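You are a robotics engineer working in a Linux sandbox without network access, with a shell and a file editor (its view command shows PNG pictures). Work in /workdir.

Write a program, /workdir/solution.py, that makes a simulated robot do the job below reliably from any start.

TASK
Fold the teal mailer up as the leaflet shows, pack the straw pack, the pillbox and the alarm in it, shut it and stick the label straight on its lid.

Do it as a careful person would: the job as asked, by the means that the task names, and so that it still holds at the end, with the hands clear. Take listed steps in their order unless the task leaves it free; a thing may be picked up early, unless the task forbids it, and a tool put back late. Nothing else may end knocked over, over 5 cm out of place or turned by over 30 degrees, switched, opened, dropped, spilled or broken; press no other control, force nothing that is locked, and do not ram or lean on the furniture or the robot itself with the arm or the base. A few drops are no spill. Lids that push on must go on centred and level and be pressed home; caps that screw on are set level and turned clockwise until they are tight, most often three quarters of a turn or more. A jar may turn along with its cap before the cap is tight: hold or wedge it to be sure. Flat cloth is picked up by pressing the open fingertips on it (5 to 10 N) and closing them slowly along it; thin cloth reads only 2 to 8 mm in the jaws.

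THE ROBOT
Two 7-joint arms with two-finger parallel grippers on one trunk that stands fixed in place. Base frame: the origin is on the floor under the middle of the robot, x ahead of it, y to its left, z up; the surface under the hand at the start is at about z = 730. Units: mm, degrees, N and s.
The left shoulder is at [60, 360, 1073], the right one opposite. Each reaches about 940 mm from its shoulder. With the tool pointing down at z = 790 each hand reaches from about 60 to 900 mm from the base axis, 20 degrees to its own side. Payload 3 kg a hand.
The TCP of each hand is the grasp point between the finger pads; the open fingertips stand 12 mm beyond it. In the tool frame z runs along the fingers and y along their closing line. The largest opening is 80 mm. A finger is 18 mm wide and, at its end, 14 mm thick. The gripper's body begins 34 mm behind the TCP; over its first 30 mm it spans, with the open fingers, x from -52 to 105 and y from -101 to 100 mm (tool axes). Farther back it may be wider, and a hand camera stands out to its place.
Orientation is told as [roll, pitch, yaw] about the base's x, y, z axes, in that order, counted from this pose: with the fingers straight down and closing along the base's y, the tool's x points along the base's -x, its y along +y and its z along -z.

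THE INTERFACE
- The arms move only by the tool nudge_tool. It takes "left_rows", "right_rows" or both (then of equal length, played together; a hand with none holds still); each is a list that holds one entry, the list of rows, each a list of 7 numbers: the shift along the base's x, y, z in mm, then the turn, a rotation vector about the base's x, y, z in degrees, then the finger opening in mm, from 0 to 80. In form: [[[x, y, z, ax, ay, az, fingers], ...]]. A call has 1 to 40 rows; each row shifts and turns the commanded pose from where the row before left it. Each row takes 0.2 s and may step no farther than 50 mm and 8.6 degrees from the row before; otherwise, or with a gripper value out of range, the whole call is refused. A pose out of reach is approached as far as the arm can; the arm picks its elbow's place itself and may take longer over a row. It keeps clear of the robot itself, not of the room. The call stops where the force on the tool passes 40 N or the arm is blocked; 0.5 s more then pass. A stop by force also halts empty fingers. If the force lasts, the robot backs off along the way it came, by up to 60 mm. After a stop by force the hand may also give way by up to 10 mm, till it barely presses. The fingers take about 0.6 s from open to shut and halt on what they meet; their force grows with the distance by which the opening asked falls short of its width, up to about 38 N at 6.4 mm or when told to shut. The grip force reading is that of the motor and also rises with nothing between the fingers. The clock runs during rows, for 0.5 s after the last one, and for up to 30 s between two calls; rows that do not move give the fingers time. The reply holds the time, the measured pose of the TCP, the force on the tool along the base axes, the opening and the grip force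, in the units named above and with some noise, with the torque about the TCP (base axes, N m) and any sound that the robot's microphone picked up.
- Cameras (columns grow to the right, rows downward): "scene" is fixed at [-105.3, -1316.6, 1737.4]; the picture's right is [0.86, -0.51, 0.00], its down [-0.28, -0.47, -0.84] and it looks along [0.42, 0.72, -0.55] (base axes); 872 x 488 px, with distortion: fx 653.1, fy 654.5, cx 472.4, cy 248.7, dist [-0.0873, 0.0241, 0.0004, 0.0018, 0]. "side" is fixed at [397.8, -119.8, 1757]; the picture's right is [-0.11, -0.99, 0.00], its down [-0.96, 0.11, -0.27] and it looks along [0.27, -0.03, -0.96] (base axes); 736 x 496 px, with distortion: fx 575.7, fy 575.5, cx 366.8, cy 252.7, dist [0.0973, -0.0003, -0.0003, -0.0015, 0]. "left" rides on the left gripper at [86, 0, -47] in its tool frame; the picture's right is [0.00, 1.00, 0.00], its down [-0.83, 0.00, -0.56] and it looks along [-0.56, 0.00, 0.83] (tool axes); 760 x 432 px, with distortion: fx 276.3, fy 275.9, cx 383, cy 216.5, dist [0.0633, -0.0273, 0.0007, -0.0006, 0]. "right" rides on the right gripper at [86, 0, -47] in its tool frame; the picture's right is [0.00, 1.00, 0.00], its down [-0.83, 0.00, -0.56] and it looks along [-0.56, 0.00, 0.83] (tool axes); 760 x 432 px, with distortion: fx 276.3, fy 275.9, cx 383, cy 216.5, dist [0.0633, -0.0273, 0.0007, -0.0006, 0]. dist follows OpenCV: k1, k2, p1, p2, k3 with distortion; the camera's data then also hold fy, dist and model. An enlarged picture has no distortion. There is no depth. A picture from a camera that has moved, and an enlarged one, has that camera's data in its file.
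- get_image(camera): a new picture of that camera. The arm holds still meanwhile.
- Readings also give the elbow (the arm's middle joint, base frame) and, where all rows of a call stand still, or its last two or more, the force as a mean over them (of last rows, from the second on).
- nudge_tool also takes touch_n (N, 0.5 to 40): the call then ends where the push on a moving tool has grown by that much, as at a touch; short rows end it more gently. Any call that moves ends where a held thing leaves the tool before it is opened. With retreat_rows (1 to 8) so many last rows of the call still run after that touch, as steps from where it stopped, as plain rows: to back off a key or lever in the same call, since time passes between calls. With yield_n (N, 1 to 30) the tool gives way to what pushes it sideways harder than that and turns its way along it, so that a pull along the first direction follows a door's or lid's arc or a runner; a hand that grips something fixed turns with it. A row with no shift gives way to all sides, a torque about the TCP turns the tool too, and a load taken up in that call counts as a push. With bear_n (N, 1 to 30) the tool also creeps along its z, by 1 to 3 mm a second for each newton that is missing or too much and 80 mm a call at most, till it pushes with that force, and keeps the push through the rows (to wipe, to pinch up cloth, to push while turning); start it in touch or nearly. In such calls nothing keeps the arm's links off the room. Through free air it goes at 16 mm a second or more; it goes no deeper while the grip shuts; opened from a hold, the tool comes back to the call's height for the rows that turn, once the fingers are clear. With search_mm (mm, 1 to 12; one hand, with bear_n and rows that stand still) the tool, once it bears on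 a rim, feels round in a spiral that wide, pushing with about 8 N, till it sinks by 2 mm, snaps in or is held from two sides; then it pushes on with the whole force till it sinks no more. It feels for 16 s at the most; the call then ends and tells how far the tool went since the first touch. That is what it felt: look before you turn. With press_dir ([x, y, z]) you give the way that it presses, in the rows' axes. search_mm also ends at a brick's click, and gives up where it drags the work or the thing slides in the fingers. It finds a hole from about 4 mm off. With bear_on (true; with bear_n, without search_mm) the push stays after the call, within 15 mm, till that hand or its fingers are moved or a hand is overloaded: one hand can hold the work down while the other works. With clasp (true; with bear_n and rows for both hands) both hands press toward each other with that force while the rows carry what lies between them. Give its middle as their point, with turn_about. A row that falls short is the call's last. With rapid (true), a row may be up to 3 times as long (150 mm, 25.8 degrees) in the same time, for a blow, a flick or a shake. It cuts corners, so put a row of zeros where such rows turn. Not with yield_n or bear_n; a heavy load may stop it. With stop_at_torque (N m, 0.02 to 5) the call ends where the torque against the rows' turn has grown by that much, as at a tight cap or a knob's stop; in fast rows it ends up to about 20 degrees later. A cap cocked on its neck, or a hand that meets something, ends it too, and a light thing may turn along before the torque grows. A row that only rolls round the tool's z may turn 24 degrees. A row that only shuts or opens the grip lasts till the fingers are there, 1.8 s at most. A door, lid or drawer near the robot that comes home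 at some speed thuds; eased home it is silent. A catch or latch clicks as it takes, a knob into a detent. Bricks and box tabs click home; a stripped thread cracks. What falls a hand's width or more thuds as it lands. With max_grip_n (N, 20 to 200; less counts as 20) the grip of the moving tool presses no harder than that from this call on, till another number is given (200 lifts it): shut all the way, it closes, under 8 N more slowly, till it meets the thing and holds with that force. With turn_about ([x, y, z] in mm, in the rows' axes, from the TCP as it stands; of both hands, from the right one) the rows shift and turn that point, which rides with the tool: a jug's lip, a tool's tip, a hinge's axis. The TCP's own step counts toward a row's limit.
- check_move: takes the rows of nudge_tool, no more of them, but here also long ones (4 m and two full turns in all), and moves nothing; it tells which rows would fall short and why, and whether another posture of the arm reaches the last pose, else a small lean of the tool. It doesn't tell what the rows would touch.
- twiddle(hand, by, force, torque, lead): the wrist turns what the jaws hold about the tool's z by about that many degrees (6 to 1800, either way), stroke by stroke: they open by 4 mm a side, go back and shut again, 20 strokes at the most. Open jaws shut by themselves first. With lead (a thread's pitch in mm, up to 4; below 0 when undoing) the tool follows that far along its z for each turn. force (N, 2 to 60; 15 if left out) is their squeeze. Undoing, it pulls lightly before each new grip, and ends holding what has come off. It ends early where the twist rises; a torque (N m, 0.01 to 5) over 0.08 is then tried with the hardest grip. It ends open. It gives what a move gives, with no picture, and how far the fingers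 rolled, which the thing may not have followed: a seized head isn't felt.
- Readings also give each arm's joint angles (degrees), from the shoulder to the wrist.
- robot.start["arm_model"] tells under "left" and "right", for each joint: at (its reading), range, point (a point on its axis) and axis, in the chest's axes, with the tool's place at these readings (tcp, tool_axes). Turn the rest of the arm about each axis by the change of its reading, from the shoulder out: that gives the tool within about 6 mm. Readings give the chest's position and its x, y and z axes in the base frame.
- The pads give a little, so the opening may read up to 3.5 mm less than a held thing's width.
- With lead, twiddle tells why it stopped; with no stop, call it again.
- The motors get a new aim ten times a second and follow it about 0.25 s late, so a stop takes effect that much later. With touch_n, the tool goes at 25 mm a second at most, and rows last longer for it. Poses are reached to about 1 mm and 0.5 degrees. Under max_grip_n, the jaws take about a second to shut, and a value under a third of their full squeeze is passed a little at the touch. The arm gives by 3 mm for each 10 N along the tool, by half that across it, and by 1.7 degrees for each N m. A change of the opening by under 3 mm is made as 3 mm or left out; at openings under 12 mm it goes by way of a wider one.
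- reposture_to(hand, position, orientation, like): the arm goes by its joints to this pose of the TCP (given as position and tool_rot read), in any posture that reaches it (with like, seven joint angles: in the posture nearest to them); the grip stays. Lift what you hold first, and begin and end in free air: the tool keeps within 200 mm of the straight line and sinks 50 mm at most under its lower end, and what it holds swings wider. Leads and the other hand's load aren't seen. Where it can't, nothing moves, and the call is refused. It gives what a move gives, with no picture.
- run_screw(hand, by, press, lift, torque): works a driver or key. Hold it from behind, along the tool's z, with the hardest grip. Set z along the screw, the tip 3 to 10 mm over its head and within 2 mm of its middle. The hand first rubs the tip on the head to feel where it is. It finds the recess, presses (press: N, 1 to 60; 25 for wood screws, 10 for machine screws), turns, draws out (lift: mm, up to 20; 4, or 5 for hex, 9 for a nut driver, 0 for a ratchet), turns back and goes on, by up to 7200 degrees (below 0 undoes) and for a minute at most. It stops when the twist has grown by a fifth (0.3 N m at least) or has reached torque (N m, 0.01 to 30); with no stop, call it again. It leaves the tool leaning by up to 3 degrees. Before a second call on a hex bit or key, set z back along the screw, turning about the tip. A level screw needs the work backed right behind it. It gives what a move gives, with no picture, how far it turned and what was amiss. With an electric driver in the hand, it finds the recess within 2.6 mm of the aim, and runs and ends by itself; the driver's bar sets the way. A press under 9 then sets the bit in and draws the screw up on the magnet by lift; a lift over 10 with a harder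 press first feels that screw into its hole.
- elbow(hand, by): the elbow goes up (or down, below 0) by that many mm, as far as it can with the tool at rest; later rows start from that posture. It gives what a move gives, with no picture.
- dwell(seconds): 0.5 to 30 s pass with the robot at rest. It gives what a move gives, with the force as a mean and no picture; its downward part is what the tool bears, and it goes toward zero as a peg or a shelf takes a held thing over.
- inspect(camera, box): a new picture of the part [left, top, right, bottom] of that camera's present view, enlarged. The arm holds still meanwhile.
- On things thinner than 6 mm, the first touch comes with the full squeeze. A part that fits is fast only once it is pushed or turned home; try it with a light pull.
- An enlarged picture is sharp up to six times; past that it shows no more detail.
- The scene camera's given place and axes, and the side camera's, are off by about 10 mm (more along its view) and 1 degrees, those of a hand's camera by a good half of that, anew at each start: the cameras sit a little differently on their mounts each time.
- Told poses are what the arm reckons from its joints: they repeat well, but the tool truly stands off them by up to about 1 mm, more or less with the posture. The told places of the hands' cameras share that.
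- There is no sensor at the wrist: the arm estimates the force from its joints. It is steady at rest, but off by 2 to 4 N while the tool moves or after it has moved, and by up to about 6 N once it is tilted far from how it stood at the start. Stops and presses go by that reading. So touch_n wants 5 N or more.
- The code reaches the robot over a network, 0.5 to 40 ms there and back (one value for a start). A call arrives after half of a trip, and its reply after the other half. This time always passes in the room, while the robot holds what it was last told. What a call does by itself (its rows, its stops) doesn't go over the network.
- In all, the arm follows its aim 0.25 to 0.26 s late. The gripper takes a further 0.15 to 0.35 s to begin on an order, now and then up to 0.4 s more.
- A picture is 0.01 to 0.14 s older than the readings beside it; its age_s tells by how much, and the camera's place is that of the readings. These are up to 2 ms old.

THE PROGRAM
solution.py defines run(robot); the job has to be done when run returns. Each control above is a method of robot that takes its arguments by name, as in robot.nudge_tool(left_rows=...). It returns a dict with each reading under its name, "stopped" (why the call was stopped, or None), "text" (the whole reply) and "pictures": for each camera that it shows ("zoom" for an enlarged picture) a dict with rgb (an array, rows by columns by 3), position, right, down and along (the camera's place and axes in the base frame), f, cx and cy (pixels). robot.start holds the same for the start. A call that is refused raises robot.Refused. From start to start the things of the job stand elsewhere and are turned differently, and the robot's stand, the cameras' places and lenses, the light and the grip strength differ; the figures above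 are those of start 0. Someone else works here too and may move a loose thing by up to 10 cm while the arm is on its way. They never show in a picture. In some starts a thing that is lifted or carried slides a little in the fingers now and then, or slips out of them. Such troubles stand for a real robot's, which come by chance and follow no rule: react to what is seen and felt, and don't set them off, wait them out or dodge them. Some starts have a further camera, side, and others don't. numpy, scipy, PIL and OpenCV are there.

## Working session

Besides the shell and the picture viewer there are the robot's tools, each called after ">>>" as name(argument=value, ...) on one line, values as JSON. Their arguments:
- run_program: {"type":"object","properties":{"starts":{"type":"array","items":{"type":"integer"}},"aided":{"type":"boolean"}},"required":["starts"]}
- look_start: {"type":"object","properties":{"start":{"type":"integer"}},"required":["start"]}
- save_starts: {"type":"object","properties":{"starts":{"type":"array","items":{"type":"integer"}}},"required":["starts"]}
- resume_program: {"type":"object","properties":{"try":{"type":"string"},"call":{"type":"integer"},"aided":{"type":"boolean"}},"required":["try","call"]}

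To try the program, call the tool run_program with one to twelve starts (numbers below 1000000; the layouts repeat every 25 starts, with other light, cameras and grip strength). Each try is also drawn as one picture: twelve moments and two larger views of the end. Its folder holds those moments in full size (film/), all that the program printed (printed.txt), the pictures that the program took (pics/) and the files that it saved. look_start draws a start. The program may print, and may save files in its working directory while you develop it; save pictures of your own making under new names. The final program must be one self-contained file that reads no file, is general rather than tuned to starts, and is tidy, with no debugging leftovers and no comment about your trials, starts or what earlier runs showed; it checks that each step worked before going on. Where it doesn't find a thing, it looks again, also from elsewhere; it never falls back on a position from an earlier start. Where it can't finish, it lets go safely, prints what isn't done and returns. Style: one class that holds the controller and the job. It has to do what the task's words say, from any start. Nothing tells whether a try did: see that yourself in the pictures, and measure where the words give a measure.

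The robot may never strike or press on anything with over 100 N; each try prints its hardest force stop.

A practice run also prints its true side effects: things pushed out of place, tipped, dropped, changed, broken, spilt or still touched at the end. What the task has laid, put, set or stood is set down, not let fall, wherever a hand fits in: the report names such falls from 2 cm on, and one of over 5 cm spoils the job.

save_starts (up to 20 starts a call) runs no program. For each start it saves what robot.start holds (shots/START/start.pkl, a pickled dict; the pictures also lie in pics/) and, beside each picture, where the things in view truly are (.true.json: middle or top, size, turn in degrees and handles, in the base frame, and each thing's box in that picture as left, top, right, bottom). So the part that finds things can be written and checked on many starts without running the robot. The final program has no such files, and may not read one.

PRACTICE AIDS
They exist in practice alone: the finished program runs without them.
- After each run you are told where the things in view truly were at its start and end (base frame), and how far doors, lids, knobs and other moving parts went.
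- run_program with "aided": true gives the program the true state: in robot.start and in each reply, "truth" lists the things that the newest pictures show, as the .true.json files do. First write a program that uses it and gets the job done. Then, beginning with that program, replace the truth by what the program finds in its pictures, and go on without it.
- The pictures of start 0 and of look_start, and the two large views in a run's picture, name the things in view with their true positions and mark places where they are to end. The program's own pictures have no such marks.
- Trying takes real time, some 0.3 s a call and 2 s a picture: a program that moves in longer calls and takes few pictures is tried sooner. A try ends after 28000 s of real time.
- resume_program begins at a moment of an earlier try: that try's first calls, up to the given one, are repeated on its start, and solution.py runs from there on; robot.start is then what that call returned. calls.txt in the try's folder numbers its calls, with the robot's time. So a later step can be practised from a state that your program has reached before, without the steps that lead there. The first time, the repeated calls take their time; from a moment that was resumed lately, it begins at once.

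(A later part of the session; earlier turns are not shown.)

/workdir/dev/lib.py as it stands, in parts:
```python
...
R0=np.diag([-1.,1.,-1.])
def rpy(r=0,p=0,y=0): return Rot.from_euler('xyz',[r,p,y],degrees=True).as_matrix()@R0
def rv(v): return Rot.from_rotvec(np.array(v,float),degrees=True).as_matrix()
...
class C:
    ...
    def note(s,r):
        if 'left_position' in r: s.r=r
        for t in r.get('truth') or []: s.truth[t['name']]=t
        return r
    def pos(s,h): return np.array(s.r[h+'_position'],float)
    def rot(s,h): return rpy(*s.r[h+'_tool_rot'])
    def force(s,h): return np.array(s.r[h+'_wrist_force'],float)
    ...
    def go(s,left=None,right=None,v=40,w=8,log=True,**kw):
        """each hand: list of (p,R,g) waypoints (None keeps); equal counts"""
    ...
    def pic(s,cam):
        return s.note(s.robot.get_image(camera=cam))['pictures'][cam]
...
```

View /workdir/dev/m.png

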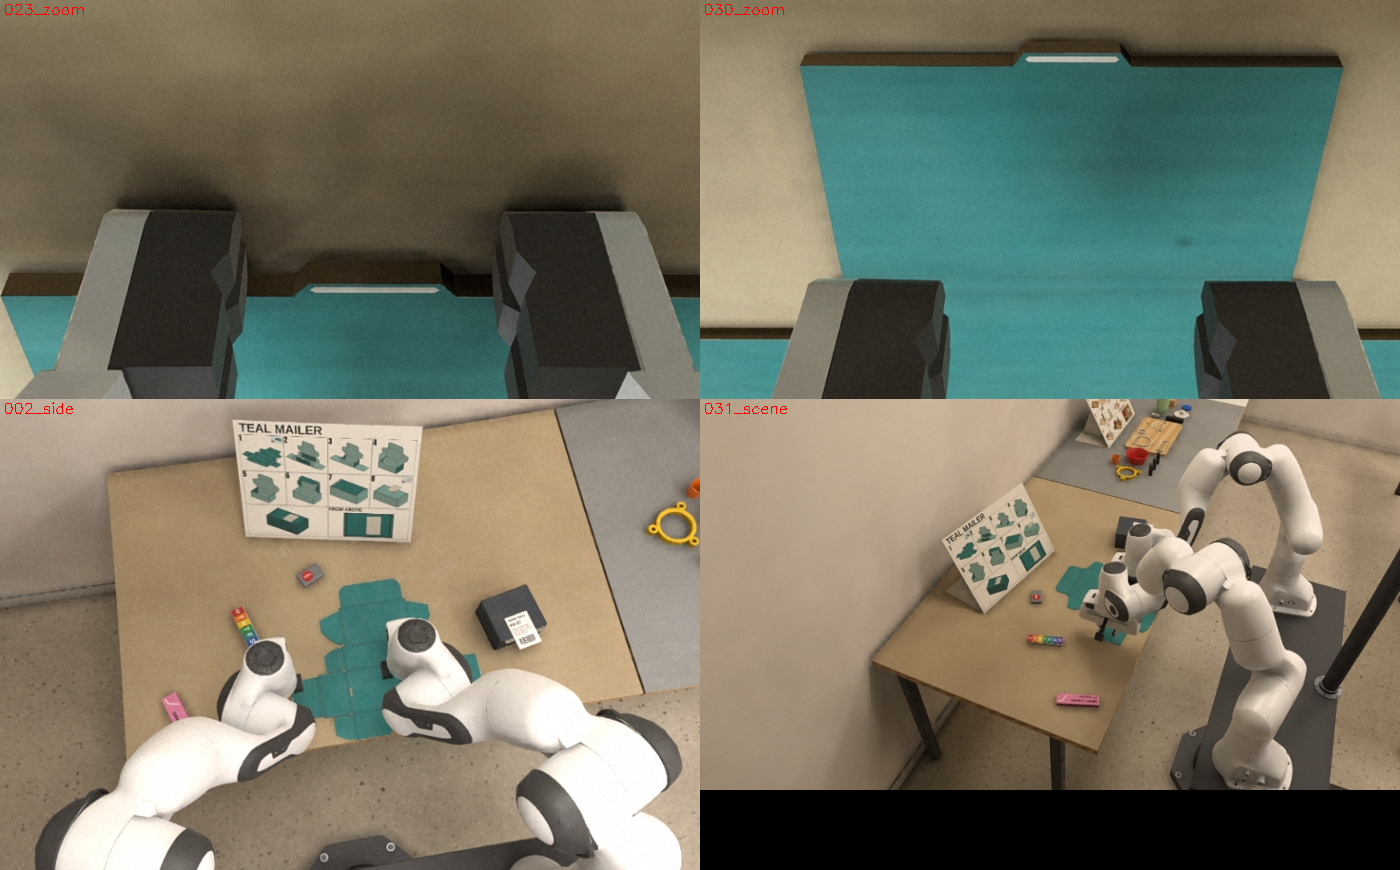

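```bash
cd /workdir; cat >> dev/lib.py <<'E'
    def a(s,n): return s.truth['teal mailer '+n]['now']
E
cat > solution.py <<'E'
import sys; sys.path.insert(0,'/workdir/dev')
from lib import *
def run(robot):
    c=C(robot)
    O=np.array([550.3,-129.3,730]); M=rv([0,0,-90.5])
    P=lambda x,y,z:O+M@[x,y,z]
    RL=M@rpy(0,0,0); RR=M@rpy(0,0,180)
    c.go(left=(P(-240,0,100),RL,30),right=(P(70,0,100),RR,50),log=False)
    c.pic('side')
    c.go(left=(P(-240,0,17),RL,30),right=(P(70,0,19),RR,50),log=False)
    c.go(left=(P(-240,0,12.3),RL,30),right=(P(70,0,7),RR,50),v=1)
    c.go(left=(P(-230.5,0,12.3),RL,30),v=2)
    def st(tag=''):
        print(tag,np.round((c.pos('left')-O)@M,1),np.round(c.force('left')@M,1),[c.a('left '+n) for n in('outer wall','wall top','inner wall')],c.truth['teal mailer']['centre'])
    def end():
        a=np.radians(np.cumsum([c.a('left '+n) for n in('outer wall','wall top','inner wall')])); L=np.array([63,6.7,60.5])
        return np.array([-93.3-L@np.cos(a),L@np.sin(a)])
    for i in range(16):
        e=end(); r=e-[-93.3,0]; r/=np.linalg.norm(r); t=np.array([r[1],-r[0]])
        q=e+t*8-r*2.8
        c.go(left=(P(q[0]-9,0,q[1]+12.3-min(8,i)),RL,30),v=4,log=False); st()
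    c.pic('scene')
    p=(c.cmd['left'][0]-O)@M
    for k in range(5):
        c.go(left=(P(p[0]-15*(k+1),0,p[2]),RL,30),v=8,log=False); st('back')
E
```

```text
(no output)
```

>>> run_program(starts=[2], aided=true)

```text
start 2: the program ran to its end; ended at 26 s after 27 calls; force stops 0; side effects: kit box is still touched; picture: runs/007_start2/film.png
truly, at the start (base frame, mm): teal mailer middle [550.0, -129.0, 731.0], turned -91.0 degrees; straw pack middle [551.0, 356.0, 738.0], turned 20.0 degrees; teal mailer inside top [554.0, -129.0, 733.0], turned -91.0 degrees; pillbox middle [744.0, 181.0, 738.0], turned -162.0 degrees; alarm middle [861.0, 8.0, 737.0], turned 115.0 degrees; label middle [613.0, -456.0, 805.0], turned -78.0 degrees; teal mailer right front ear middle [468.0, -241.0, 731.0], turned to -0.0 degrees (shut 90.0, open 0.0); teal mailer right outer wall middle [549.0, -254.0, 731.0], turned to -0.0 degrees (shut 90.0, open 0.0); teal mailer right wall top middle [549.0, -289.0, 731.0], turned to -0.0 degrees (shut 90.0, open 0.0); teal mailer right inner wall middle [549.0, -323.0, 731.0], turned to -0.0 degrees (shut 90.0, open 0.0); teal mailer front wall middle [468.0, -129.0, 731.0], turned to 0.0 degrees (shut 90.0, open 0.0); teal mailer right back ear middle [631.0, -243.0, 731.0], turned to 0.0 degrees (shut 90.0, open 0.0); teal mailer left inner wall middle [552.0, 64.0, 731.0], turned to -0.0 degrees (shut 90.0, open 0.0); teal mailer left wall top middle [552.0, 31.0, 731.0], turned to -0.0 degrees (shut 90.0, open 0.0); teal mailer back wall middle [634.0, -130.0, 731.0], turned to -0.0 degrees (shut 90.0, open 0.0); teal mailer left outer wall middle [552.0, -4.0, 731.0], turned to -0.0 degrees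 (shut 90.0, open 0.0)
truly, at the end (base frame, mm): teal mailer middle [551.0, -130.0, 731.0], turned -90.0 degrees; straw pack middle [551.0, 356.0, 738.0], turned 20.0 degrees; teal mailer inside top [555.0, -130.0, 733.0], turned -90.0 degrees; pillbox middle [744.0, 181.0, 738.0], turned -162.0 degrees; alarm middle [861.0, 8.0, 737.0], turned 115.0 degrees; label middle [613.0, -456.0, 805.0], turned -78.0 degrees; teal mailer right outer wall middle [550.0, -255.0, 731.0], turned to 0.0 degrees (shut 90.0, open 0.0); teal mailer right wall top middle [550.0, -290.0, 732.0], turned to -0.0 degrees (shut 90.0, open 0.0); teal mailer right front ear middle [469.0, -242.0, 732.0], turned to 0.0 degrees (shut 90.0, open 0.0); teal mailer right back ear middle [632.0, -243.0, 732.0], turned to 0.0 degrees (shut 90.0, open 0.0); teal mailer front wall middle [469.0, -129.0, 732.0], turned to 0.0 degrees (shut 90.0, open 0.0); teal mailer back wall middle [634.0, -130.0, 731.0], turned to 0.0 degrees (shut 90.0, open 0.0); teal mailer left inner wall middle [553.0, 64.0, 732.0], turned to 0.1 degrees (shut 90.0, open 0.0); teal mailer left wall top middle [552.0, 30.0, 732.0], turned to 0.1 degrees (shut 90.0, open 0.0); teal mailer right lid wing middle [715.0, -236.0, 732.0], turned to 0.0 degrees (shut 90.0, open 0.0); teal mailer left outer wall middle [552.0, -5.0, 732.0], turned to 0.0 degrees (shut 90.0, open 0.0)
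truly, parts that move: teal mailer right front ear turns from 90 (shut) to 0 (open) degrees: -0 at the start, -0 to -0 on the way, 0 at the end; teal mailer right outer wall turns from 90 (shut) to 0 (open) degrees: -0 at the start, -0 to -0 on the way, 0 at the end; teal mailer right wall top turns from 90 (shut) to 0 (open) degrees: -0 at the start, -0 to -0 on the way, -0 at the end; teal mailer right inner wall turns from 90 (shut) to 0 (open) degrees: -0 at the start, -0 to -0 on the way, -0 at the end; teal mailer front wall turns from 90 (shut) to 0 (open) degrees: 0 at the start, 0 to 0 on the way, 0 at the end; teal mailer right back ear turns from 90 (shut) to 0 (open) degrees: 0 at the start, 0 to 0 on the way, 0 at the end; teal mailer left inner wall turns from 90 (shut) to 0 (open) degrees: -0 at the start, -0 to 15 on the way, 0.1 at the end; teal mailer left wall top turns from 90 (shut) to 0 (open) degrees: -0 at the start, -0 to 14.1 on the way, 0.1 at the end
t 7.3 l [552.6, 111.3, 742.6] e[0.2, 0.6, 0.3] [0.0, 0.0, -90.5] F[-1.8, -0.9, -0.6] g30.1 | r [550.0, -199.1, 745.1] e[0.3, 0.2, 8.1] [-0.1, -0.1, 89.7] F[-6.4, -2.4, 20.7] g49.9  
t 8.9 l [552.3, 103.6, 742.3] e[-0.0, 2.4, 0.0] [0.0, 0.1, -90.4] F[-1.9, 3.9, 1.2] g30.1  
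 [-232.5   -0.    19.8] [-7.  -0.5 -0.8] [2.6, 0.8, 0.5] [551.0, -129.0, 731.0]
 [-2.317e+02 -1.000e-01  2.640e+01] [-5.2 -1.6 -0.7] [2.6, 3.8, 3.6] [551.0, -129.0, 731.0]
 [-230.6   -0.    32. ] [-5.3 -0.2 -1.6] [2.5, 6.3, 6.1] [551.0, -129.0, 731.0]
 [-229.3   -0.    36.1] [-6.  -1.6 -0.7] [2.5, 8.3, 8.1] [551.0, -129.0, 731.0]
 [-227.8    0.4   39.6] [-6.2 -3.1 -0.9] [0.9, 11.6, 11.4] [551.0, -129.0, 731.0]
 [-226.1    0.3   41.9] [-7.1 -0.8  0.4] [-0.0, 13.5, 13.7] [551.0, -129.0, 731.0]
 [-2.255e+02  2.000e-01  4.310e+01] [-9.7 -0.8  2.1] [-0.0, 13.8, 14.6] [551.0, -129.0, 731.0]
 [-2.252e+02  2.000e-01  4.390e+01] [-10.2  -1.6   2.6] [-0.0, 14.1, 15.0] [551.0, -130.0, 731.0]
 [-2.252e+02  2.000e-01  4.390e+01] [-10.4  -1.6   2.9] [-0.0, 14.1, 15.0] [551.0, -130.0, 731.0]
 [-2.251e+02  2.000e-01  4.390e+01] [-10.3  -1.6   2.9] [-0.0, 14.1, 15.0] [551.0, -130.0, 731.0]
 [-2.251e+02  2.000e-01  4.390e+01] [-10.2  -1.5   2.9] [-0.0, 14.1, 15.0] [551.0, -130.0, 731.0]
 [-2.251e+02  2.000e-01  4.390e+01] [-10.1  -1.5   2.7] [-0.0, 14.1, 15.0] [551.0, -130.0, 731.0]
 [-225.     0.3   43.9] [-10.   -1.5   2.7] [-0.0, 14.1, 15.0] [551.0, -130.0, 731.0]
 [-225.     0.3   43.9] [-10.   -1.4   2.8] [-0.0, 14.1, 15.0] [551.0, -130.0, 731.0]
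 [-225.     0.3   43.9] [-9.9 -1.4  2.7] [-0.0, 14.1, 15.0] [551.0, -130.0, 731.0]
 [-225.     0.3   43.9] [-9.8 -1.4  2.7] [-0.0, 14.1, 15.0] [551.0, -130.0, 731.0]
back [-235.5    0.    42.9] [ 1.4 -2.5 -0.5] [0.0, 0.1, 0.1] [551.0, -130.0, 731.0]
back [-250.1    0.    42.8] [ 0.8 -2.8 -0.4] [0.0, 0.1, 0.1] [551.0, -130.0, 731.0]
back [-2.653e+02  1.000e-01  4.270e+01] [ 0.4 -1.6 -1. ] [0.0, 0.1, 0.1] [551.0, -130.0, 731.0]
back [-2.803e+02  2.000e-01  4.330e+01] [ 0.6 -2.4 -1.5] [0.0, 0.1, 0.1] [551.0, -130.0, 731.0]
back [-2.951e+02 -2.000e-01  4.300e+01] [ 1.4 -1.8 -1.9] [0.0, 0.1, 0.1] [551.0, -130.0, 731.0]
```

```bash
cd /workdir; cat > solution.py <<'E'
import sys; sys.path.insert(0,'/workdir/dev')
from lib import *
np.set_printoptions(suppress=True)
def run(robot):
    c=C(robot)
    O=np.array([550.3,-129.3,730]); M=rv([0,0,-90.5])
    P=lambda x,y,z:O+M@[x,y,z]
    RL=M@rpy(0,0,0); RR=M@rpy(0,0,180)
    c.go(left=(P(-240,0,100),RL,30),right=(P(80,0,100),RR,50),log=False)
    c.pic('side')
    c.go(left=(P(-240,0,17),RL,30),right=(P(80,0,19),RR,50),log=False)
    c.go(left=(P(-240,0,12.3),RL,30),right=(P(80,0,7),RR,50),v=1,log=False)
    c.go(left=(P(-230.5,0,12.3),RL,30),v=2,log=False)
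    def st(tag=''):
        print(tag,np.round((c.pos('left')-O)@M,1),np.round(c.force('left')@M,1),[c.a('left '+n) for n in('outer wall','wall top','inner wall')])
    def mv(x,z,v=5,tag=''):
        c.go(left=(P(x-9,0,z+12.3),RL,30),v=v,log=False); st(tag)
    for x,z in [(-220,10),(-217,22),(-211,34),(-203,44),(-190,48),(-175,48),(-160,48)]: mv(x,z)
    mv(-230,48,10,'back')
    robot.dwell(seconds=10); c.note(robot.dwell(seconds=0.5)); st('wait')
    for x,z in [(-160,40),(-140,40),(-120,40)]: mv(x,z,8)
    mv(-230,40,10,'back')
    c.note(robot.dwell(seconds=10)); st('wait')
    c.pic('scene')
E
```

```text
(no output)
```

>>> run_program(starts=[2], aided=true)

```text
start 2: the program ran to its end; ended at 48 s after 21 calls; force stops 0; side effects: kit box is still touched; picture: runs/008_start2/film.png
truly, at the start (base frame, mm): teal mailer middle [550.0, -129.0, 731.0], turned -91.0 degrees; straw pack middle [551.0, 356.0, 738.0], turned 20.0 degrees; teal mailer inside top [554.0, -129.0, 733.0], turned -91.0 degrees; pillbox middle [744.0, 181.0, 738.0], turned -162.0 degrees; alarm middle [861.0, 8.0, 737.0], turned 115.0 degrees; label middle [613.0, -456.0, 805.0], turned -78.0 degrees; teal mailer right front ear middle [468.0, -241.0, 731.0], turned to -0.0 degrees (shut 90.0, open 0.0); teal mailer right outer wall middle [549.0, -254.0, 731.0], turned to -0.0 degrees (shut 90.0, open 0.0); teal mailer right wall top middle [549.0, -289.0, 731.0], turned to -0.0 degrees (shut 90.0, open 0.0); teal mailer right inner wall middle [549.0, -323.0, 731.0], turned to -0.0 degrees (shut 90.0, open 0.0); teal mailer front wall middle [468.0, -129.0, 731.0], turned to 0.0 degrees (shut 90.0, open 0.0); teal mailer right back ear middle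 [631.0, -243.0, 731.0], turned to 0.0 degrees (shut 90.0, open 0.0); teal mailer left inner wall middle [552.0, 64.0, 731.0], turned to -0.0 degrees (shut 90.0, open 0.0); teal mailer left wall top middle [552.0, 31.0, 731.0], turned to -0.0 degrees (shut 90.0, open 0.0); teal mailer back wall middle [634.0, -130.0, 731.0], turned to -0.0 degrees (shut 90.0, open 0.0); teal mailer left outer wall middle [552.0, -4.0, 731.0], turned to -0.0 degrees (shut 90.0, open 0.0)
truly, at the end (base frame, mm): teal mailer middle [552.0, -129.0, 731.0], turned -90.0 degrees; straw pack middle [551.0, 356.0, 738.0], turned 20.0 degrees; teal mailer inside top [556.0, -129.0, 733.0], turned -90.0 degrees; pillbox middle [744.0, 181.0, 738.0], turned -162.0 degrees; alarm middle [861.0, 8.0, 737.0], turned 115.0 degrees; label middle [613.0, -456.0, 805.0], turned -78.0 degrees; teal mailer right outer wall middle [551.0, -254.0, 732.0], turned to 0.0 degrees (shut 90.0, open 0.0); teal mailer left inner wall middle [553.0, 59.0, 750.0], turned to 34.1 degrees (shut 90.0, open 0.0); teal mailer right wall top middle [550.0, -289.0, 732.0], turned to -0.0 degrees (shut 90.0, open 0.0); teal mailer right front ear middle [469.0, -241.0, 732.0], turned to 0.0 degrees (shut 90.0, open 0.0); teal mailer right back ear middle [632.0, -242.0, 732.0], turned to 0.0 degrees (shut 90.0, open 0.0); teal mailer left wall top middle [553.0, 31.0, 732.0], turned to 2.2 degrees (shut 90.0, open 0.0); teal mailer right inner wall middle [550.0, -323.0, 732.0], turned to -0.0 degrees (shut 90.0, open 0.0); teal mailer front wall middle [469.0, -129.0, 732.0], turned to 0.0 degrees (shut 90.0, open 0.0); teal mailer back wall middle [635.0, -130.0, 732.0], turned to 0.0 degrees (shut 90.0, open 0.0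); teal mailer left outer wall middle [553.0, -4.0, 732.0], turned to -0.0 degrees (shut 90.0, open 0.0)
truly, parts that move: teal mailer right front ear turns from 90 (shut) to 0 (open) degrees: -0 at the start, -0 to -0 on the way, 0 at the end; teal mailer right outer wall turns from 90 (shut) to 0 (open) degrees: -0 at the start, -0 to -0 on the way, 0 at the end; teal mailer right wall top turns from 90 (shut) to 0 (open) degrees: -0 at the start, -0 to -0 on the way, -0 at the end; teal mailer right inner wall turns from 90 (shut) to 0 (open) degrees: -0 at the start, -0 to -0 on the way, -0 at the end; teal mailer front wall turns from 90 (shut) to 0 (open) degrees: 0 at the start, 0 to 0 on the way, 0 at the end; teal mailer right back ear turns from 90 (shut) to 0 (open) degrees: 0 at the start, 0 to 0 on the way, 0 at the end; teal mailer left inner wall turns from 90 (shut) to 0 (open) degrees: -0 at the start, -0 to 75.4 on the way, 34.1 at the end; teal mailer left wall top turns from 90 (shut) to 0 (open) degrees: -0 at the start, -0 to 15.4 on the way, 2.2 at the end
 [-232.4   -0.2   21.4] [-6.5 -0.7 -1.7] [2.7, 1.4, 1.1]
 [-229.2   -0.    34.1] [-5.1 -1.9 -0.2] [-0.0, 9.9, 9.7]
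 [-223.5    0.1   46.3] [-7.3 -1.9  1.3] [-0.0, 15.3, 16.4]
 [-215.1    0.4   57.4] [-6.8 -3.4  3.9] [-0.1, 15.4, 29.6]
 [-200.     0.6   62.4] [-2.8 -1.9  0.8] [-0.0, 10.4, 53.1]
 [-184.5    0.4   60.2] [-1.9 -0.6 -1. ] [0.1, 10.8, 67.9]
 [-169.7    0.2   60.5] [-1.9 -1.1 -0.4] [6.4, 12.0, 75.4]
back [-239.6    0.4   60.6] [ 1.3 -1.9 -1.5] [0.5, 2.9, 36.2]
wait [-239.4    0.4   60.5] [ 1.3 -2.  -1.6] [0.5, 2.9, 36.2]
 [-168.7    0.3   51.5] [ 0.1 -0.5 -0.3] [0.5, 2.9, 36.2]
 [-149.6    0.1   52. ] [ 1.2 -1.3 -0.7] [0.5, 2.8, 36.2]
 [-129.2   -0.1   51.9] [ 0.2 -1.5 -0.8] [0.5, 2.8, 36.2]
back [-239.3    0.4   51.6] [ 0.3 -1.8 -1.5] [-0.0, 2.2, 34.1]
wait [-239.1    0.    51.9] [ 0.4 -2.1 -1.1] [-0.0, 2.2, 34.1]
```

```bash
cd /workdir; cat runs/008_start2/calls.txt | head -14; cat > solution.py <<'E'
import sys; sys.path.insert(0,'/workdir/dev')
from lib import *
np.set_printoptions(suppress=True)
def run(robot):
    c=C(robot)
    O=np.array([550.3,-129.3,730]); M=rv([0,0,-90.5])
    P=lambda x,y,z:O+M@[x,y,z]
    RL=M@rpy(0,0,0); RR=M@rpy(0,0,180)
    c.pic('side')
    def st(tag=''):
        print(tag,np.round((c.pos('left')-O)@M,1),np.round(c.force('left')@M,1),[c.a('left '+n) for n in('outer wall','wall top','inner wall')])
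    def mv(x,z,v=8,tag=''):
        c.go(left=(P(x-9,0,z+12.3),RL,30),v=v,log=False); st(tag)
    for path in ([(-230,26),(-205,28),(-190,35),(-160,35)],[(-230,26),(-205,28),(-190,35),(-160,35),(-145,35)],[(-230,26),(-205,28),(-190,35),(-160,35),(-145,35),(-130,30)],
        [(-230,26),(-205,28),(-190,35),(-160,35),(-145,35),(-130,30),(-122,18)],[(-230,26),(-205,28),(-190,35),(-160,35),(-145,35),(-130,30),(-122,18),(-120,9)]):
        for x,z in path[:-1]: c.go(left=(P(x-9,0,z+12.3),RL,30),v=10,log=False)
        mv(*path[-1])
        c.go(left=(P(-169,0,52),RL,30),v=10,log=False)
        mv(-230,40,10,'back')
    c.pic('scene')
E
```

```text
1 3.0 s nudge_tool
2 3.0 s get_image
3 4.2 s nudge_tool
4 7.1 s nudge_tool
5 8.7 s nudge_tool
6 9.8 s nudge_tool
7 10.9 s nudge_tool
8 12.1 s nudge_tool
9 13.2 s nudge_tool
10 14.3 s nudge_tool
11 15.5 s nudge_tool
12 16.6 s nudge_tool
13 18.7 s nudge_tool
14 29.2 s dwell
```

>>> resume_program(try="008_start2", call=13, aided=true)

```text
start 2: the program ran to its end; ended at 68 s after 42 calls; force stops 0; side effects: kit box is still touched; picture: runs/009_start2/film.png
truly, at the start (base frame, mm): teal mailer middle [550.0, -129.0, 731.0], turned -91.0 degrees; straw pack middle [551.0, 356.0, 738.0], turned 20.0 degrees; teal mailer inside top [554.0, -129.0, 733.0], turned -91.0 degrees; pillbox middle [744.0, 181.0, 738.0], turned -162.0 degrees; alarm middle [861.0, 8.0, 737.0], turned 115.0 degrees; label middle [613.0, -456.0, 805.0], turned -78.0 degrees; teal mailer right front ear middle [468.0, -241.0, 731.0], turned to -0.0 degrees (shut 90.0, open 0.0); teal mailer right outer wall middle [549.0, -254.0, 731.0], turned to -0.0 degrees (shut 90.0, open 0.0); teal mailer right wall top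 middle [549.0, -289.0, 731.0], turned to -0.0 degrees (shut 90.0, open 0.0); teal mailer right inner wall middle [549.0, -323.0, 731.0], turned to -0.0 degrees (shut 90.0, open 0.0); teal mailer front wall middle [468.0, -129.0, 731.0], turned to 0.0 degrees (shut 90.0, open 0.0); teal mailer right back ear middle [631.0, -243.0, 731.0], turned to 0.0 degrees (shut 90.0, open 0.0); teal mailer left inner wall middle [552.0, 64.0, 731.0], turned to -0.0 degrees (shut 90.0, open 0.0); teal mailer left wall top middle [552.0, 31.0, 731.0], turned to -0.0 degrees (shut 90.0, open 0.0); teal mailer back wall middle [634.0, -130.0, 731.0], turned to -0.0 degrees (shut 90.0, open 0.0); teal mailer left outer wall middle [552.0, -4.0, 731.0], turned to -0.0 degrees (shut 90.0, open 0.0)
truly, at the end (base frame, mm): teal mailer middle [552.0, -129.0, 731.0], turned -90.0 degrees; straw pack middle [551.0, 356.0, 738.0], turned 20.0 degrees; teal mailer inside top [556.0, -129.0, 733.0], turned -90.0 degrees; pillbox middle [744.0, 181.0, 738.0], turned -162.0 degrees; alarm middle [861.0, 8.0, 737.0], turned 115.0 degrees; label middle [613.0, -456.0, 805.0], turned -78.0 degrees; teal mailer right outer wall middle [551.0, -254.0, 732.0], turned to 0.1 degrees (shut 90.0, open 0.0); teal mailer left inner wall middle [553.0, 33.0, 763.0], turned to 84.5 degrees (shut 90.0, open 0.0); teal mailer right wall top middle [551.0, -289.0, 732.0], turned to -0.0 degrees (shut 90.0, open 0.0); teal mailer right front ear middle [469.0, -241.0, 732.0], turned to 0.0 degrees (shut 90.0, open 0.0); teal mailer right back ear middle [633.0, -243.0, 732.0], turned to 0.0 degrees (shut 90.0, open 0.0); teal mailer left wall top middle [553.0, 30.0, 732.0], turned to 6.6 degrees (shut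 90.0, open 0.0); teal mailer right inner wall middle [550.0, -323.0, 732.0], turned to -0.0 degrees (shut 90.0, open 0.0); teal mailer front wall middle [469.0, -129.0, 732.0], turned to 0.0 degrees (shut 90.0, open 0.0); teal mailer back wall middle [635.0, -130.0, 732.0], turned to 0.0 degrees (shut 90.0, open 0.0); teal mailer left outer wall middle [553.0, -4.0, 732.0], turned to 0.1 degrees (shut 90.0, open 0.0)
truly, parts that move: teal mailer right front ear turns from 90 (shut) to 0 (open) degrees: -0 at the start, -0 to -0 on the way, 0 at the end; teal mailer right outer wall turns from 90 (shut) to 0 (open) degrees: -0 at the start, -0 to 0.1 on the way, 0.1 at the end; teal mailer right wall top turns from 90 (shut) to 0 (open) degrees: -0 at the start, -0 to -0 on the way, -0 at the end; teal mailer right inner wall turns from 90 (shut) to 0 (open) degrees: -0 at the start, -0 to -0 on the way, -0 at the end; teal mailer front wall turns from 90 (shut) to 0 (open) degrees: 0 at the start, 0 to 0 on the way, 0 at the end; teal mailer right back ear turns from 90 (shut) to 0 (open) degrees: 0 at the start, 0 to 0 on the way, 0 at the end; teal mailer left inner wall turns from 90 (shut) to 0 (open) degrees: -0 at the start, -0 to 154.3 on the way, 84.5 at the end; teal mailer left wall top turns from 90 (shut) to 0 (open) degrees: -0 at the start, -0 to 20.8 on the way, 6.6 at the end
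 [-169.1   -0.3   46.7] [-2.1 -1.5 -0.5] [4.8, 10.7, 82.2]
back [-238.3   -0.1   51.2] [ 0.6 -2.6 -1.2] [0.8, 3.1, 42.0]
 [-153.8   -0.4   47.4] [-1.5 -1.5 -0.8] [1.1, 11.9, 109.4]
back [-238.1   -0.3   51.8] [ 1.2 -2.7 -0.4] [0.8, 3.1, 53.5]
 [-138.5    0.2   41.6] [-2.1 -3.2 -0.1] [2.6, 10.9, 133.4]
back [-237.7    0.6   51.3] [ 0.1 -2.1 -1. ] [0.4, 3.1, 66.6]
 [-130.     0.5   30.1] [ 0.4 -0.4  0.2] [-0.0, 9.8, 152.3]
back [-237.9    0.8   51.1] [ 0.9 -2.3 -0.6] [0.4, 3.2, 77.1]
 [-127.4    0.8   21.6] [ 0.6 -1.1  4. ] [-0.0, 20.8, 154.3]
back [-237.6    0.4   50.9] [ 0.8 -2.2 -0.3] [0.1, 6.6, 84.5]
```

```bash
cd /workdir; cat > solution.py <<'E'
import sys; sys.path.insert(0,'/workdir/dev')
from lib import *
np.set_printoptions(suppress=True)
def run(robot):
    c=C(robot)
    O=np.array([550.3,-129.3,730]); M=rv([0,0,-90.5])
    P=lambda x,y,z:O+M@[x,y,z]
    RL=M@rpy(0,0,0); RR=M@rpy(0,0,180)
    c.pic('side')
    def st(tag=''):
        print(tag,c.r['t'],np.round((c.pos('left')-O)@M,1),np.round(c.force('left')@M,1),[c.a('left '+n) for n in('outer wall','wall top','inner wall')])
    def mv(x,z,v=8,tag=''):
        c.go(left=(P(x-9,0,z+12.3),RL,30),v=v,log=False); st(tag)
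    A=[(-230,26),(-205,28),(-190,35),(-160,35),(-145,35)]
    B=A+[(-130,30),(-122,18)]
    for path,wait in ((A,0),(A,0),(A,0),(A,10),(A,30),(B,0),(B,0),(B,30),(B+[(-120,6)],0),(B+[(-120,6)],30),(B+[(-130,14),(-140,5)],0),(B+[(-130,14),(-140,0)],5)):
        c.go(left=[(P(x-9,0,z+12.3),RL,30) for x,z in path[:-1]],v=10,log=False)
        mv(*path[-1],v=4)
        if wait: c.note(robot.dwell(seconds=wait)); st('waited')
        c.go(left=(P(-169,0,52),RL,30),v=10,log=False)
        mv(-230,40,10,'   back')
    c.note(robot.dwell(seconds=30)); st('waited')
E
```

```text
(no output)
```

>>> resume_program(try="008_start2", call=13, aided=true)

```text
start 2: the program ran to its end; ended at 253 s after 55 calls; force stops 0; side effects: kit box is still touched; picture: runs/010_start2/film.png
truly, at the start (base frame, mm): teal mailer middle [550.0, -129.0, 731.0], turned -91.0 degrees; straw pack middle [551.0, 356.0, 738.0], turned 20.0 degrees; teal mailer inside top [554.0, -129.0, 733.0], turned -91.0 degrees; pillbox middle [744.0, 181.0, 738.0], turned -162.0 degrees; alarm middle [861.0, 8.0, 737.0], turned 115.0 degrees; label middle [613.0, -456.0, 805.0], turned -78.0 degrees; teal mailer right front ear middle [468.0, -241.0, 731.0], turned to -0.0 degrees (shut 90.0, open 0.0); teal mailer right outer wall middle [549.0, -254.0, 731.0], turned to -0.0 degrees (shut 90.0, open 0.0); teal mailer right wall top middle [549.0, -289.0, 731.0], turned to -0.0 degrees (shut 90.0, open 0.0); teal mailer right inner wall middle [549.0, -323.0, 731.0], turned to -0.0 degrees (shut 90.0, open 0.0); teal mailer front wall middle [468.0, -129.0, 731.0], turned to 0.0 degrees (shut 90.0, open 0.0); teal mailer right back ear middle [631.0, -243.0, 731.0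], turned to 0.0 degrees (shut 90.0, open 0.0); teal mailer left inner wall middle [552.0, 64.0, 731.0], turned to -0.0 degrees (shut 90.0, open 0.0); teal mailer left wall top middle [552.0, 31.0, 731.0], turned to -0.0 degrees (shut 90.0, open 0.0); teal mailer back wall middle [634.0, -130.0, 731.0], turned to -0.0 degrees (shut 90.0, open 0.0); teal mailer left outer wall middle [552.0, -4.0, 731.0], turned to -0.0 degrees (shut 90.0, open 0.0)
truly, at the end (base frame, mm): teal mailer middle [552.0, -129.0, 731.0], turned -91.0 degrees; straw pack middle [551.0, 356.0, 738.0], turned 20.0 degrees; teal mailer inside top [556.0, -129.0, 733.0], turned -91.0 degrees; pillbox middle [744.0, 181.0, 738.0], turned -162.0 degrees; alarm middle [861.0, 8.0, 737.0], turned 115.0 degrees; label middle [613.0, -456.0, 805.0], turned -78.0 degrees; teal mailer right outer wall middle [551.0, -254.0, 732.0], turned to 0.1 degrees (shut 90.0, open 0.0); teal mailer right wall top middle [551.0, -289.0, 732.0], turned to -0.0 degrees (shut 90.0, open 0.0); teal mailer left inner wall middle [554.0, 26.0, 763.0], turned to 93.0 degrees (shut 90.0, open 0.0); teal mailer right back ear middle [633.0, -242.0, 732.0], turned to 0.0 degrees (shut 90.0, open 0.0); teal mailer right front ear middle [470.0, -241.0, 732.0], turned to 0.0 degrees (shut 90.0, open 0.0); teal mailer left wall top middle [554.0, 31.0, 733.0], turned to 12.6 degrees (shut 90.0, open 0.0); teal mailer right inner wall middle [551.0, -323.0, 732.0], turned to -0.0 degrees (shut 90.0, open 0.0); teal mailer front wall middle [470.0, -128.0, 732.0], turned to 0.1 degrees (shut 90.0, open 0.0); teal mailer back wall middle [636.0, -130.0, 732.0], turned to 0.0 degrees (shut 90.0, open 0.0); teal mailer left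 outer wall middle [553.0, -4.0, 732.0], turned to 0.6 degrees (shut 90.0, open 0.0)
truly, parts that move: teal mailer right front ear turns from 90 (shut) to 0 (open) degrees: -0 at the start, -0 to -0 on the way, 0 at the end; teal mailer right outer wall turns from 90 (shut) to 0 (open) degrees: -0 at the start, -0 to 0.1 on the way, 0.1 at the end; teal mailer right wall top turns from 90 (shut) to 0 (open) degrees: -0 at the start, -0 to -0 on the way, -0 at the end; teal mailer right inner wall turns from 90 (shut) to 0 (open) degrees: -0 at the start, -0 to -0 on the way, -0 at the end; teal mailer front wall turns from 90 (shut) to 0 (open) degrees: 0 at the start, 0 to 0.1 on the way, 0.1 at the end; teal mailer right back ear turns from 90 (shut) to 0 (open) degrees: 0 at the start, 0 to 0 on the way, 0 at the end; teal mailer left inner wall turns from 90 (shut) to 0 (open) degrees: -0 at the start, -0 to 154.7 on the way, 93 at the end; teal mailer left wall top turns from 90 (shut) to 0 (open) degrees: -0 at the start, -0 to 25.9 on the way, 12.6 at the end
 22.8 [-154.5    0.2   47.2] [-1.7 -1.6  0.4] [1.5, 12.8, 107.4]
   back 25.9 [-238.5    0.3   52.1] [ 1.6 -1.8 -1.5] [0.9, 3.1, 52.3]
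 29.7 [-154.3    0.4   47.4] [-0.5 -1.9  0.1] [1.5, 10.5, 109.6]
   back 33.0 [-238.5    0.6   51.8] [ 1.3 -1.6 -1.3] [0.9, 3.1, 55.5]
 36.8 [-153.4    0.2   46.8] [-1.2 -0.9 -0.2] [1.2, 10.2, 111.8]
   back 39.9 [-238.2    0.6   51.7] [ 0.6 -1.9 -0.2] [0.9, 3.1, 57.8]
 43.8 [-154.2    0.6   47. ] [-0.3 -1.5  0.1] [1.4, 9.7, 111.3]
waited 54.3 [-154.3    0.6   47. ] [-0.1 -1.5  0.1] [1.2, 9.7, 111.2]
   back 57.4 [-238.2    1.2   51.9] [ 0.3 -1.6 -0.7] [0.9, 3.1, 64.9]
 61.2 [-153.8    1.3   47. ] [-1.6 -2.  -0.4] [1.2, 9.0, 112.6]
waited 91.7 [-153.9    1.3   46.9] [-1.6 -2.  -0.4] [0.9, 9.0, 112.6]
   back 94.8 [-238.6    0.8   51.4] [ 1.9 -1.3 -1. ] [0.9, 3.1, 66.2]
 99.5 [-130.7    0.9   29.9] [-1.  -0.2  1.1] [-0.0, 9.7, 152.2]
   back 103.1 [-238.     1.5   51.3] [-0.1 -1.2 -0.1] [0.1, 3.2, 78.0]
 108.0 [-130.1    1.2   29.2] [-0.9 -0.8  1.8] [-0.0, 9.2, 153.8]
   back 111.6 [-237.2    1.1   50.9] [ 1.8 -2.  -1.4] [0.1, 3.2, 82.1]
 116.3 [-129.9    1.5   29.3] [-1.3 -0.1  0.8] [-0.0, 8.8, 153.9]
waited 146.8 [-130.     1.3   28.9] [-0.6  0.1  0.9] [-0.0, 8.8, 154.4]
   back 150.5 [-237.2    1.6   50.7] [ 0.2 -2.5 -0.3] [0.1, 3.2, 92.7]
 155.6 [-126.5    1.3   18.4] [ 0.3 -3.   3.8] [-0.0, 25.8, 154.2]
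   back 159.6 [-237.1    1.7   49.7] [ 1.2 -1.7 -1.1] [0.0, 9.3, 92.9]
 164.6 [-127.3    1.5   18.2] [-1.8 -2.4  4.9] [-0.0, 25.8, 154.2]
waited 195.2 [-127.2    1.7   18.2] [-1.8 -2.1  4.8] [-0.0, 25.9, 154.1]
   back 199.0 [-237.3    2.    49.7] [ 0.1 -2.3  0.4] [0.0, 12.6, 93.0]
 204.3 [-144.8    2.    18.3] [ 5.7 -3.1  7.4] [-0.1, 25.5, 154.2]
   back 208.0 [-236.4    1.8   49.5] [ 0.6 -2.7 -1.3] [0.4, 12.6, 93.0]
 213.4 [-140.6    1.5   17.9] [11.  -5.7 15.6] [-0.2, 25.5, 154.4]
waited 219.0 [-140.8    1.7   17.9] [10.3 -5.5 15.9] [-0.2, 25.5, 154.4]
   back 222.6 [-237.     1.5   49.3] [ 1.6 -1.8 -0.7] [0.6, 12.6, 93.0]
waited 253.2 [-236.8    1.4   49. ] [ 1.6 -1.6 -0.7] [0.6, 12.6, 93.0]
```

```bash
cd /workdir
cat > dev/ortho.py <<'E'
import cv2,json,numpy as np
a=np.radians(-90.5); M=np.array([[np.cos(a),-np.sin(a),0],[np.sin(a),np.cos(a),0],[0,0,1]]); O=np.array([550.3,-129.3,732.7])
S=3; xs=np.arange(-250,250,1/S); ys=np.arange(300,-140,-1/S); X,Y=np.meshgrid(xs,ys)
Pw=O+np.stack([X,Y,0*X],-1)@M.T
out=np.zeros(X.shape+(3,),np.uint8)
for f in ['runs/003_start2/pics/006_zoom']+[f'runs/004_start2/pics/{i:03d}_zoom' for i in (9,10,11,12)]:
    c=json.load(open(f+'.json')); im=cv2.imread(f+'.png'); d=Pw-c['position']; z=d@c['along']
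    u=c['cx']+c['f']*(d@c['right'])/z; v=c['cy']+c['f']*(d@c['down'])/z
    w=cv2.remap(im,u.astype('f4'),v.astype('f4'),cv2.INTER_CUBIC); m=(u>0)&(u<im.shape[1]-1)&(v>0)&(v<im.shape[0]-1); out[m]=w[m]
cv2.imwrite('dev/ortho.png',out)
f=out.astype(float); m=((f[...,1]-f[...,2])>12).astype('u1')
cs,h=cv2.findContours(m,cv2.RETR_CCOMP,cv2.CHAIN_APPROX_NONE)
cs=sorted(cs,key=cv2.contourArea)[::-1]
holes=[c for c in cs[1:] if cv2.contourArea(c)>300 and len(c)<220]
cen=[np.array([xs[0]+c[:,0,0].mean()/S,ys[0]-c[:,0,1].mean()/S]) for c in holes]; print(cen,[np.array(cv2.minAreaRect(c)[1])/S for c in holes])
cen=sorted([c for c in cen if abs(c[1])<25],key=lambda p:p[0]); o=(cen[0]+cen[1])/2; d=cen[1]-cen[0]; L=np.linalg.norm(d); d/=L; print(L)
p=cv2.approxPolyDP(cs[0],2.0,True)[:,0]; q=np.c_[xs[0]+p[:,0]/S,ys[0]-p[:,1]/S]-o; q=np.c_[q@d,q@[-d[1],d[0]]]
print(np.round(q,1).tolist())
E
python3 dev/ortho.py
```

```text
[array([-82.17316017,  -1.66666667]), array([91.598234  , -2.25386313])] [array([ 5., 22.]), array([ 4.99999936, 21.99999491])]
173.77238627308256
[[-224.5, 44.9], [-224.4, 10.5], [-227.4, 7.5], [-226.1, 7.9], [-225.4, 6.9], [-225.4, -6.8], [-227.0, -6.8], [-227.4, -7.8], [-224.3, -10.5], [-224.2, -45.8], [-158.2, -48.9], [-157.2, -52.9], [-98.9, -53.0], [-94.9, -51.7], [-91.5, -52.7], [-91.5, -55.0], [-133.2, -54.8], [-137.5, -59.2], [-137.1, -96.2], [-111.7, -110.8], [-94.3, -111.7], [-88.0, -114.0], [-15.7, -114.1], [-11.7, -113.4], [-7.0, -105.7], [-4.0, -104.1], [1.3, -103.4], [7.3, -106.7], [10.3, -112.3], [12.7, -114.0], [89.3, -113.7], [92.0, -112.4], [110.3, -110.7], [119.3, -106.6], [136.6, -95.9], [137.6, -90.6], [137.5, -58.9], [133.8, -54.9], [91.5, -55.1], [91.5, -52.7], [94.8, -51.7], [98.8, -53.0], [156.8, -53.2], [157.8, -48.8], [222.4, -45.0], [224.1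, -42.9], [224.0, -10.9], [225.6, -6.9], [225.9, 8.1], [223.9, 13.1], [224.2, 38.1], [223.1, 45.7], [160.1, 48.5], [157.5, 49.2], [157.1, 52.8], [100.4, 53.3], [94.4, 51.6], [90.8, 52.6], [90.8, 54.3], [92.1, 54.9], [133.1, 54.7], [137.4, 59.1], [137.3, 96.4], [112.9, 111.0], [92.2, 112.3], [89.6, 115.3], [82.9, 115.9], [83.2, 117.9], [89.9, 118.6], [96.9, 121.0], [108.9, 128.0], [125.5, 145.1], [135.4, 160.1], [135.7, 186.4], [134.6, 189.4], [82.9, 208.2], [82.6, 213.9], [77.2, 215.6], [77.4, 249.2], [75.8, 257.6], [69.1, 266.2], [64.0, 269.5], [56.4, 271.2], [-55.0, 271.4], [-64.6, 269.4], [-71.6, 264.4], [-76.2, 256.7], [-77.9, 245.7], [-77.4, 216.0], [-83.1, 213.7], [-83.1, 208.7], [-85.1, 207.0], [-136.0, 188.8], [-136.3, 160.2], [-128.5, 148.5], [-120.9, 139.2], [-109.5, 128.3], [-99.8, 122.0], [-91.8, 119.0], [-83.8, 118.0], [-83.1, 116.0], [-89.4, 115.3], [-92.1, 112.3], [-113.1, 110.9], [-137.4, 96.8], [-137.6, 59.5], [-133.6, 54.8], [-91.6, 55.0], [-91.2, 52.3], [-94.9, 51.6], [-99.9, 53.3], [-155.9, 53.1], [-157.6, 52.1], [-157.5, 49.4], [-160.2, 48.4], [-223.9, 45.9]]
```

```bash
cd /workdir
cat >> dev/lib.py <<'E'
np.set_printoptions(suppress=True,precision=1)
def ori(cam,lean=0,to=0):
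    """mailer-frame tool orientation: camera side toward heading cam (deg from +X), hand leaning by lean toward heading to"""
    t=np.radians(to)
    return rv(lean*np.array([-np.sin(t),np.cos(t),0]))@rv([0,0,cam-180])@R0
class B(C):
    def frame(s,x,y,yaw): s.O=np.array([x,y,730.]); s.M=rv([0,0,yaw])
    def tframe(s):
        t=s.truth['teal mailer']; s.frame(t['centre'][0],t['centre'][1],t['yaw'])
    def W(s,p,R,g=None,pt=(0,0,12.3)):
        """waypoint that puts tool point pt at mailer point p"""
        return (s.O+s.M@(np.array(p,float)-R@np.array(pt,float)),s.M@R,g)
    def loc(s,h,pt=(0,0,12.3)): return (s.pos(h)+s.rot(h)@np.array(pt,float)-s.O)@s.M
    def st(s,tag,hs='',names=()):
        t=s.truth['teal mailer']; H={'l':'left','r':'right'}
        print(tag,s.r['t'],*[f"{h}{s.loc(H[h])} e{(s.pos(H[h])-s.cmd[H[h]][0])@s.M} F{s.force(H[h])@s.M}" for h in hs],[s.a(n) for n in names],(np.array(t['centre'])-s.O)@s.M,t['yaw'],t['tilt'],s.r['stopped'] or '')
    def m(s,left=None,right=None,**k):
        r=s.go(left=left,right=right,log=False,**k)
        if r['stopped']: print('STOP',r['stopped'][:200])
        for l in r['text'].split('\n'):
            if not l.startswith(('t:','left','right','chest','stop')): print('  >>',l[:200])
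        return r
    def wait(s,t): s.note(s.robot.dwell(seconds=t))
E
cat > solution.py <<'E'
import sys; sys.path.insert(0,'/workdir/dev')
from lib import *
def run(robot):
    c=B(robot); c.frame(550.3,-129.3,-90.5); W=c.W
    c.m(left=W((-250,0,200),ori(180),0),right=W((250,0,200),ori(0),60)); c.pic('side')
    RH=ori(90,25,90); RP=ori(-90)
    c.m(right=W((20,38,100),ori(0),60)); c.m(right=W((20,38,30),RH,60))
    c.m(right=W((20,38,8),RH,60,(8,0,12)),v=10); c.m(right=W((20,38,-1),RH,60,(8,0,12)),v=1); c.st('press','r')
    c.m(right=W((20,-28,-1),RH,60,(8,0,12)),v=8); c.st('drag','r')
    c.frame(550.3-66,-129.3+0.6,-90.5)
    c.m(right=W((20,38,-5),RH,60,(8,0,12)),v=2); c.st('press','r')
    c.m(left=W((-20,-105,100),RP,40)); c.m(left=W((-20,-105,8),RP,40)); c.st('above','lr')
    for z in (0,-5,-10,-20,-30):
        c.m(left=W((-20,-105+max(0,-z-10)*.6,z),RP,40),v=3); c.st('down','l',['front wall'])
    c.m(left=W((-20,-140,-10),RP,40),v=10);c.st('off','l',['front wall'])
    c.m(left=W((-20,-140,-50),RP,40),v=10)
    for a in (-10,20,50,75):
        a=np.radians(a); c.m(left=W((-20,-51.5-62.5*np.cos(a),1.4+62.5*np.sin(a)-12),RP,40,(-9,0,12.3)),v=6); c.st('up','l',['front wall'])
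    for a in (90,110,130,145,152):
        a=np.radians(a); c.m(left=W((-20,-51.5-50*np.cos(a)-1.4*np.sin(a),1.4+50*np.sin(a)-1.4*np.cos(a)),RP,40,(-8,0,11.3)),v=6); c.st('over','lr',['front wall'])
    c.wait(10); c.pic('scene')
    c.m(left=[W((-20,-40,52),RP,40),W((-20,-90,52),RP,40)],v=10); c.st('free','l',['front wall'])
    c.m(left=[W((-20,-90,80),RP,40),W((-20,-35,80),RP,40),W((-20,-35,50),RP,40)],v=20)
    for y,z in ((-60,50),(-75,40),(-90,25),(-100,8)):
        c.m(left=W((-20,y,z),RP,40),v=8); c.st('unfold','l',['front wall']); c.wait(5)
        c.m(left=[W((-20,-55,55),RP,40),W((-20,-35,50),RP,40)],v=10); c.st('  free','',['front wall'])
E
```

```text
(no output)
```

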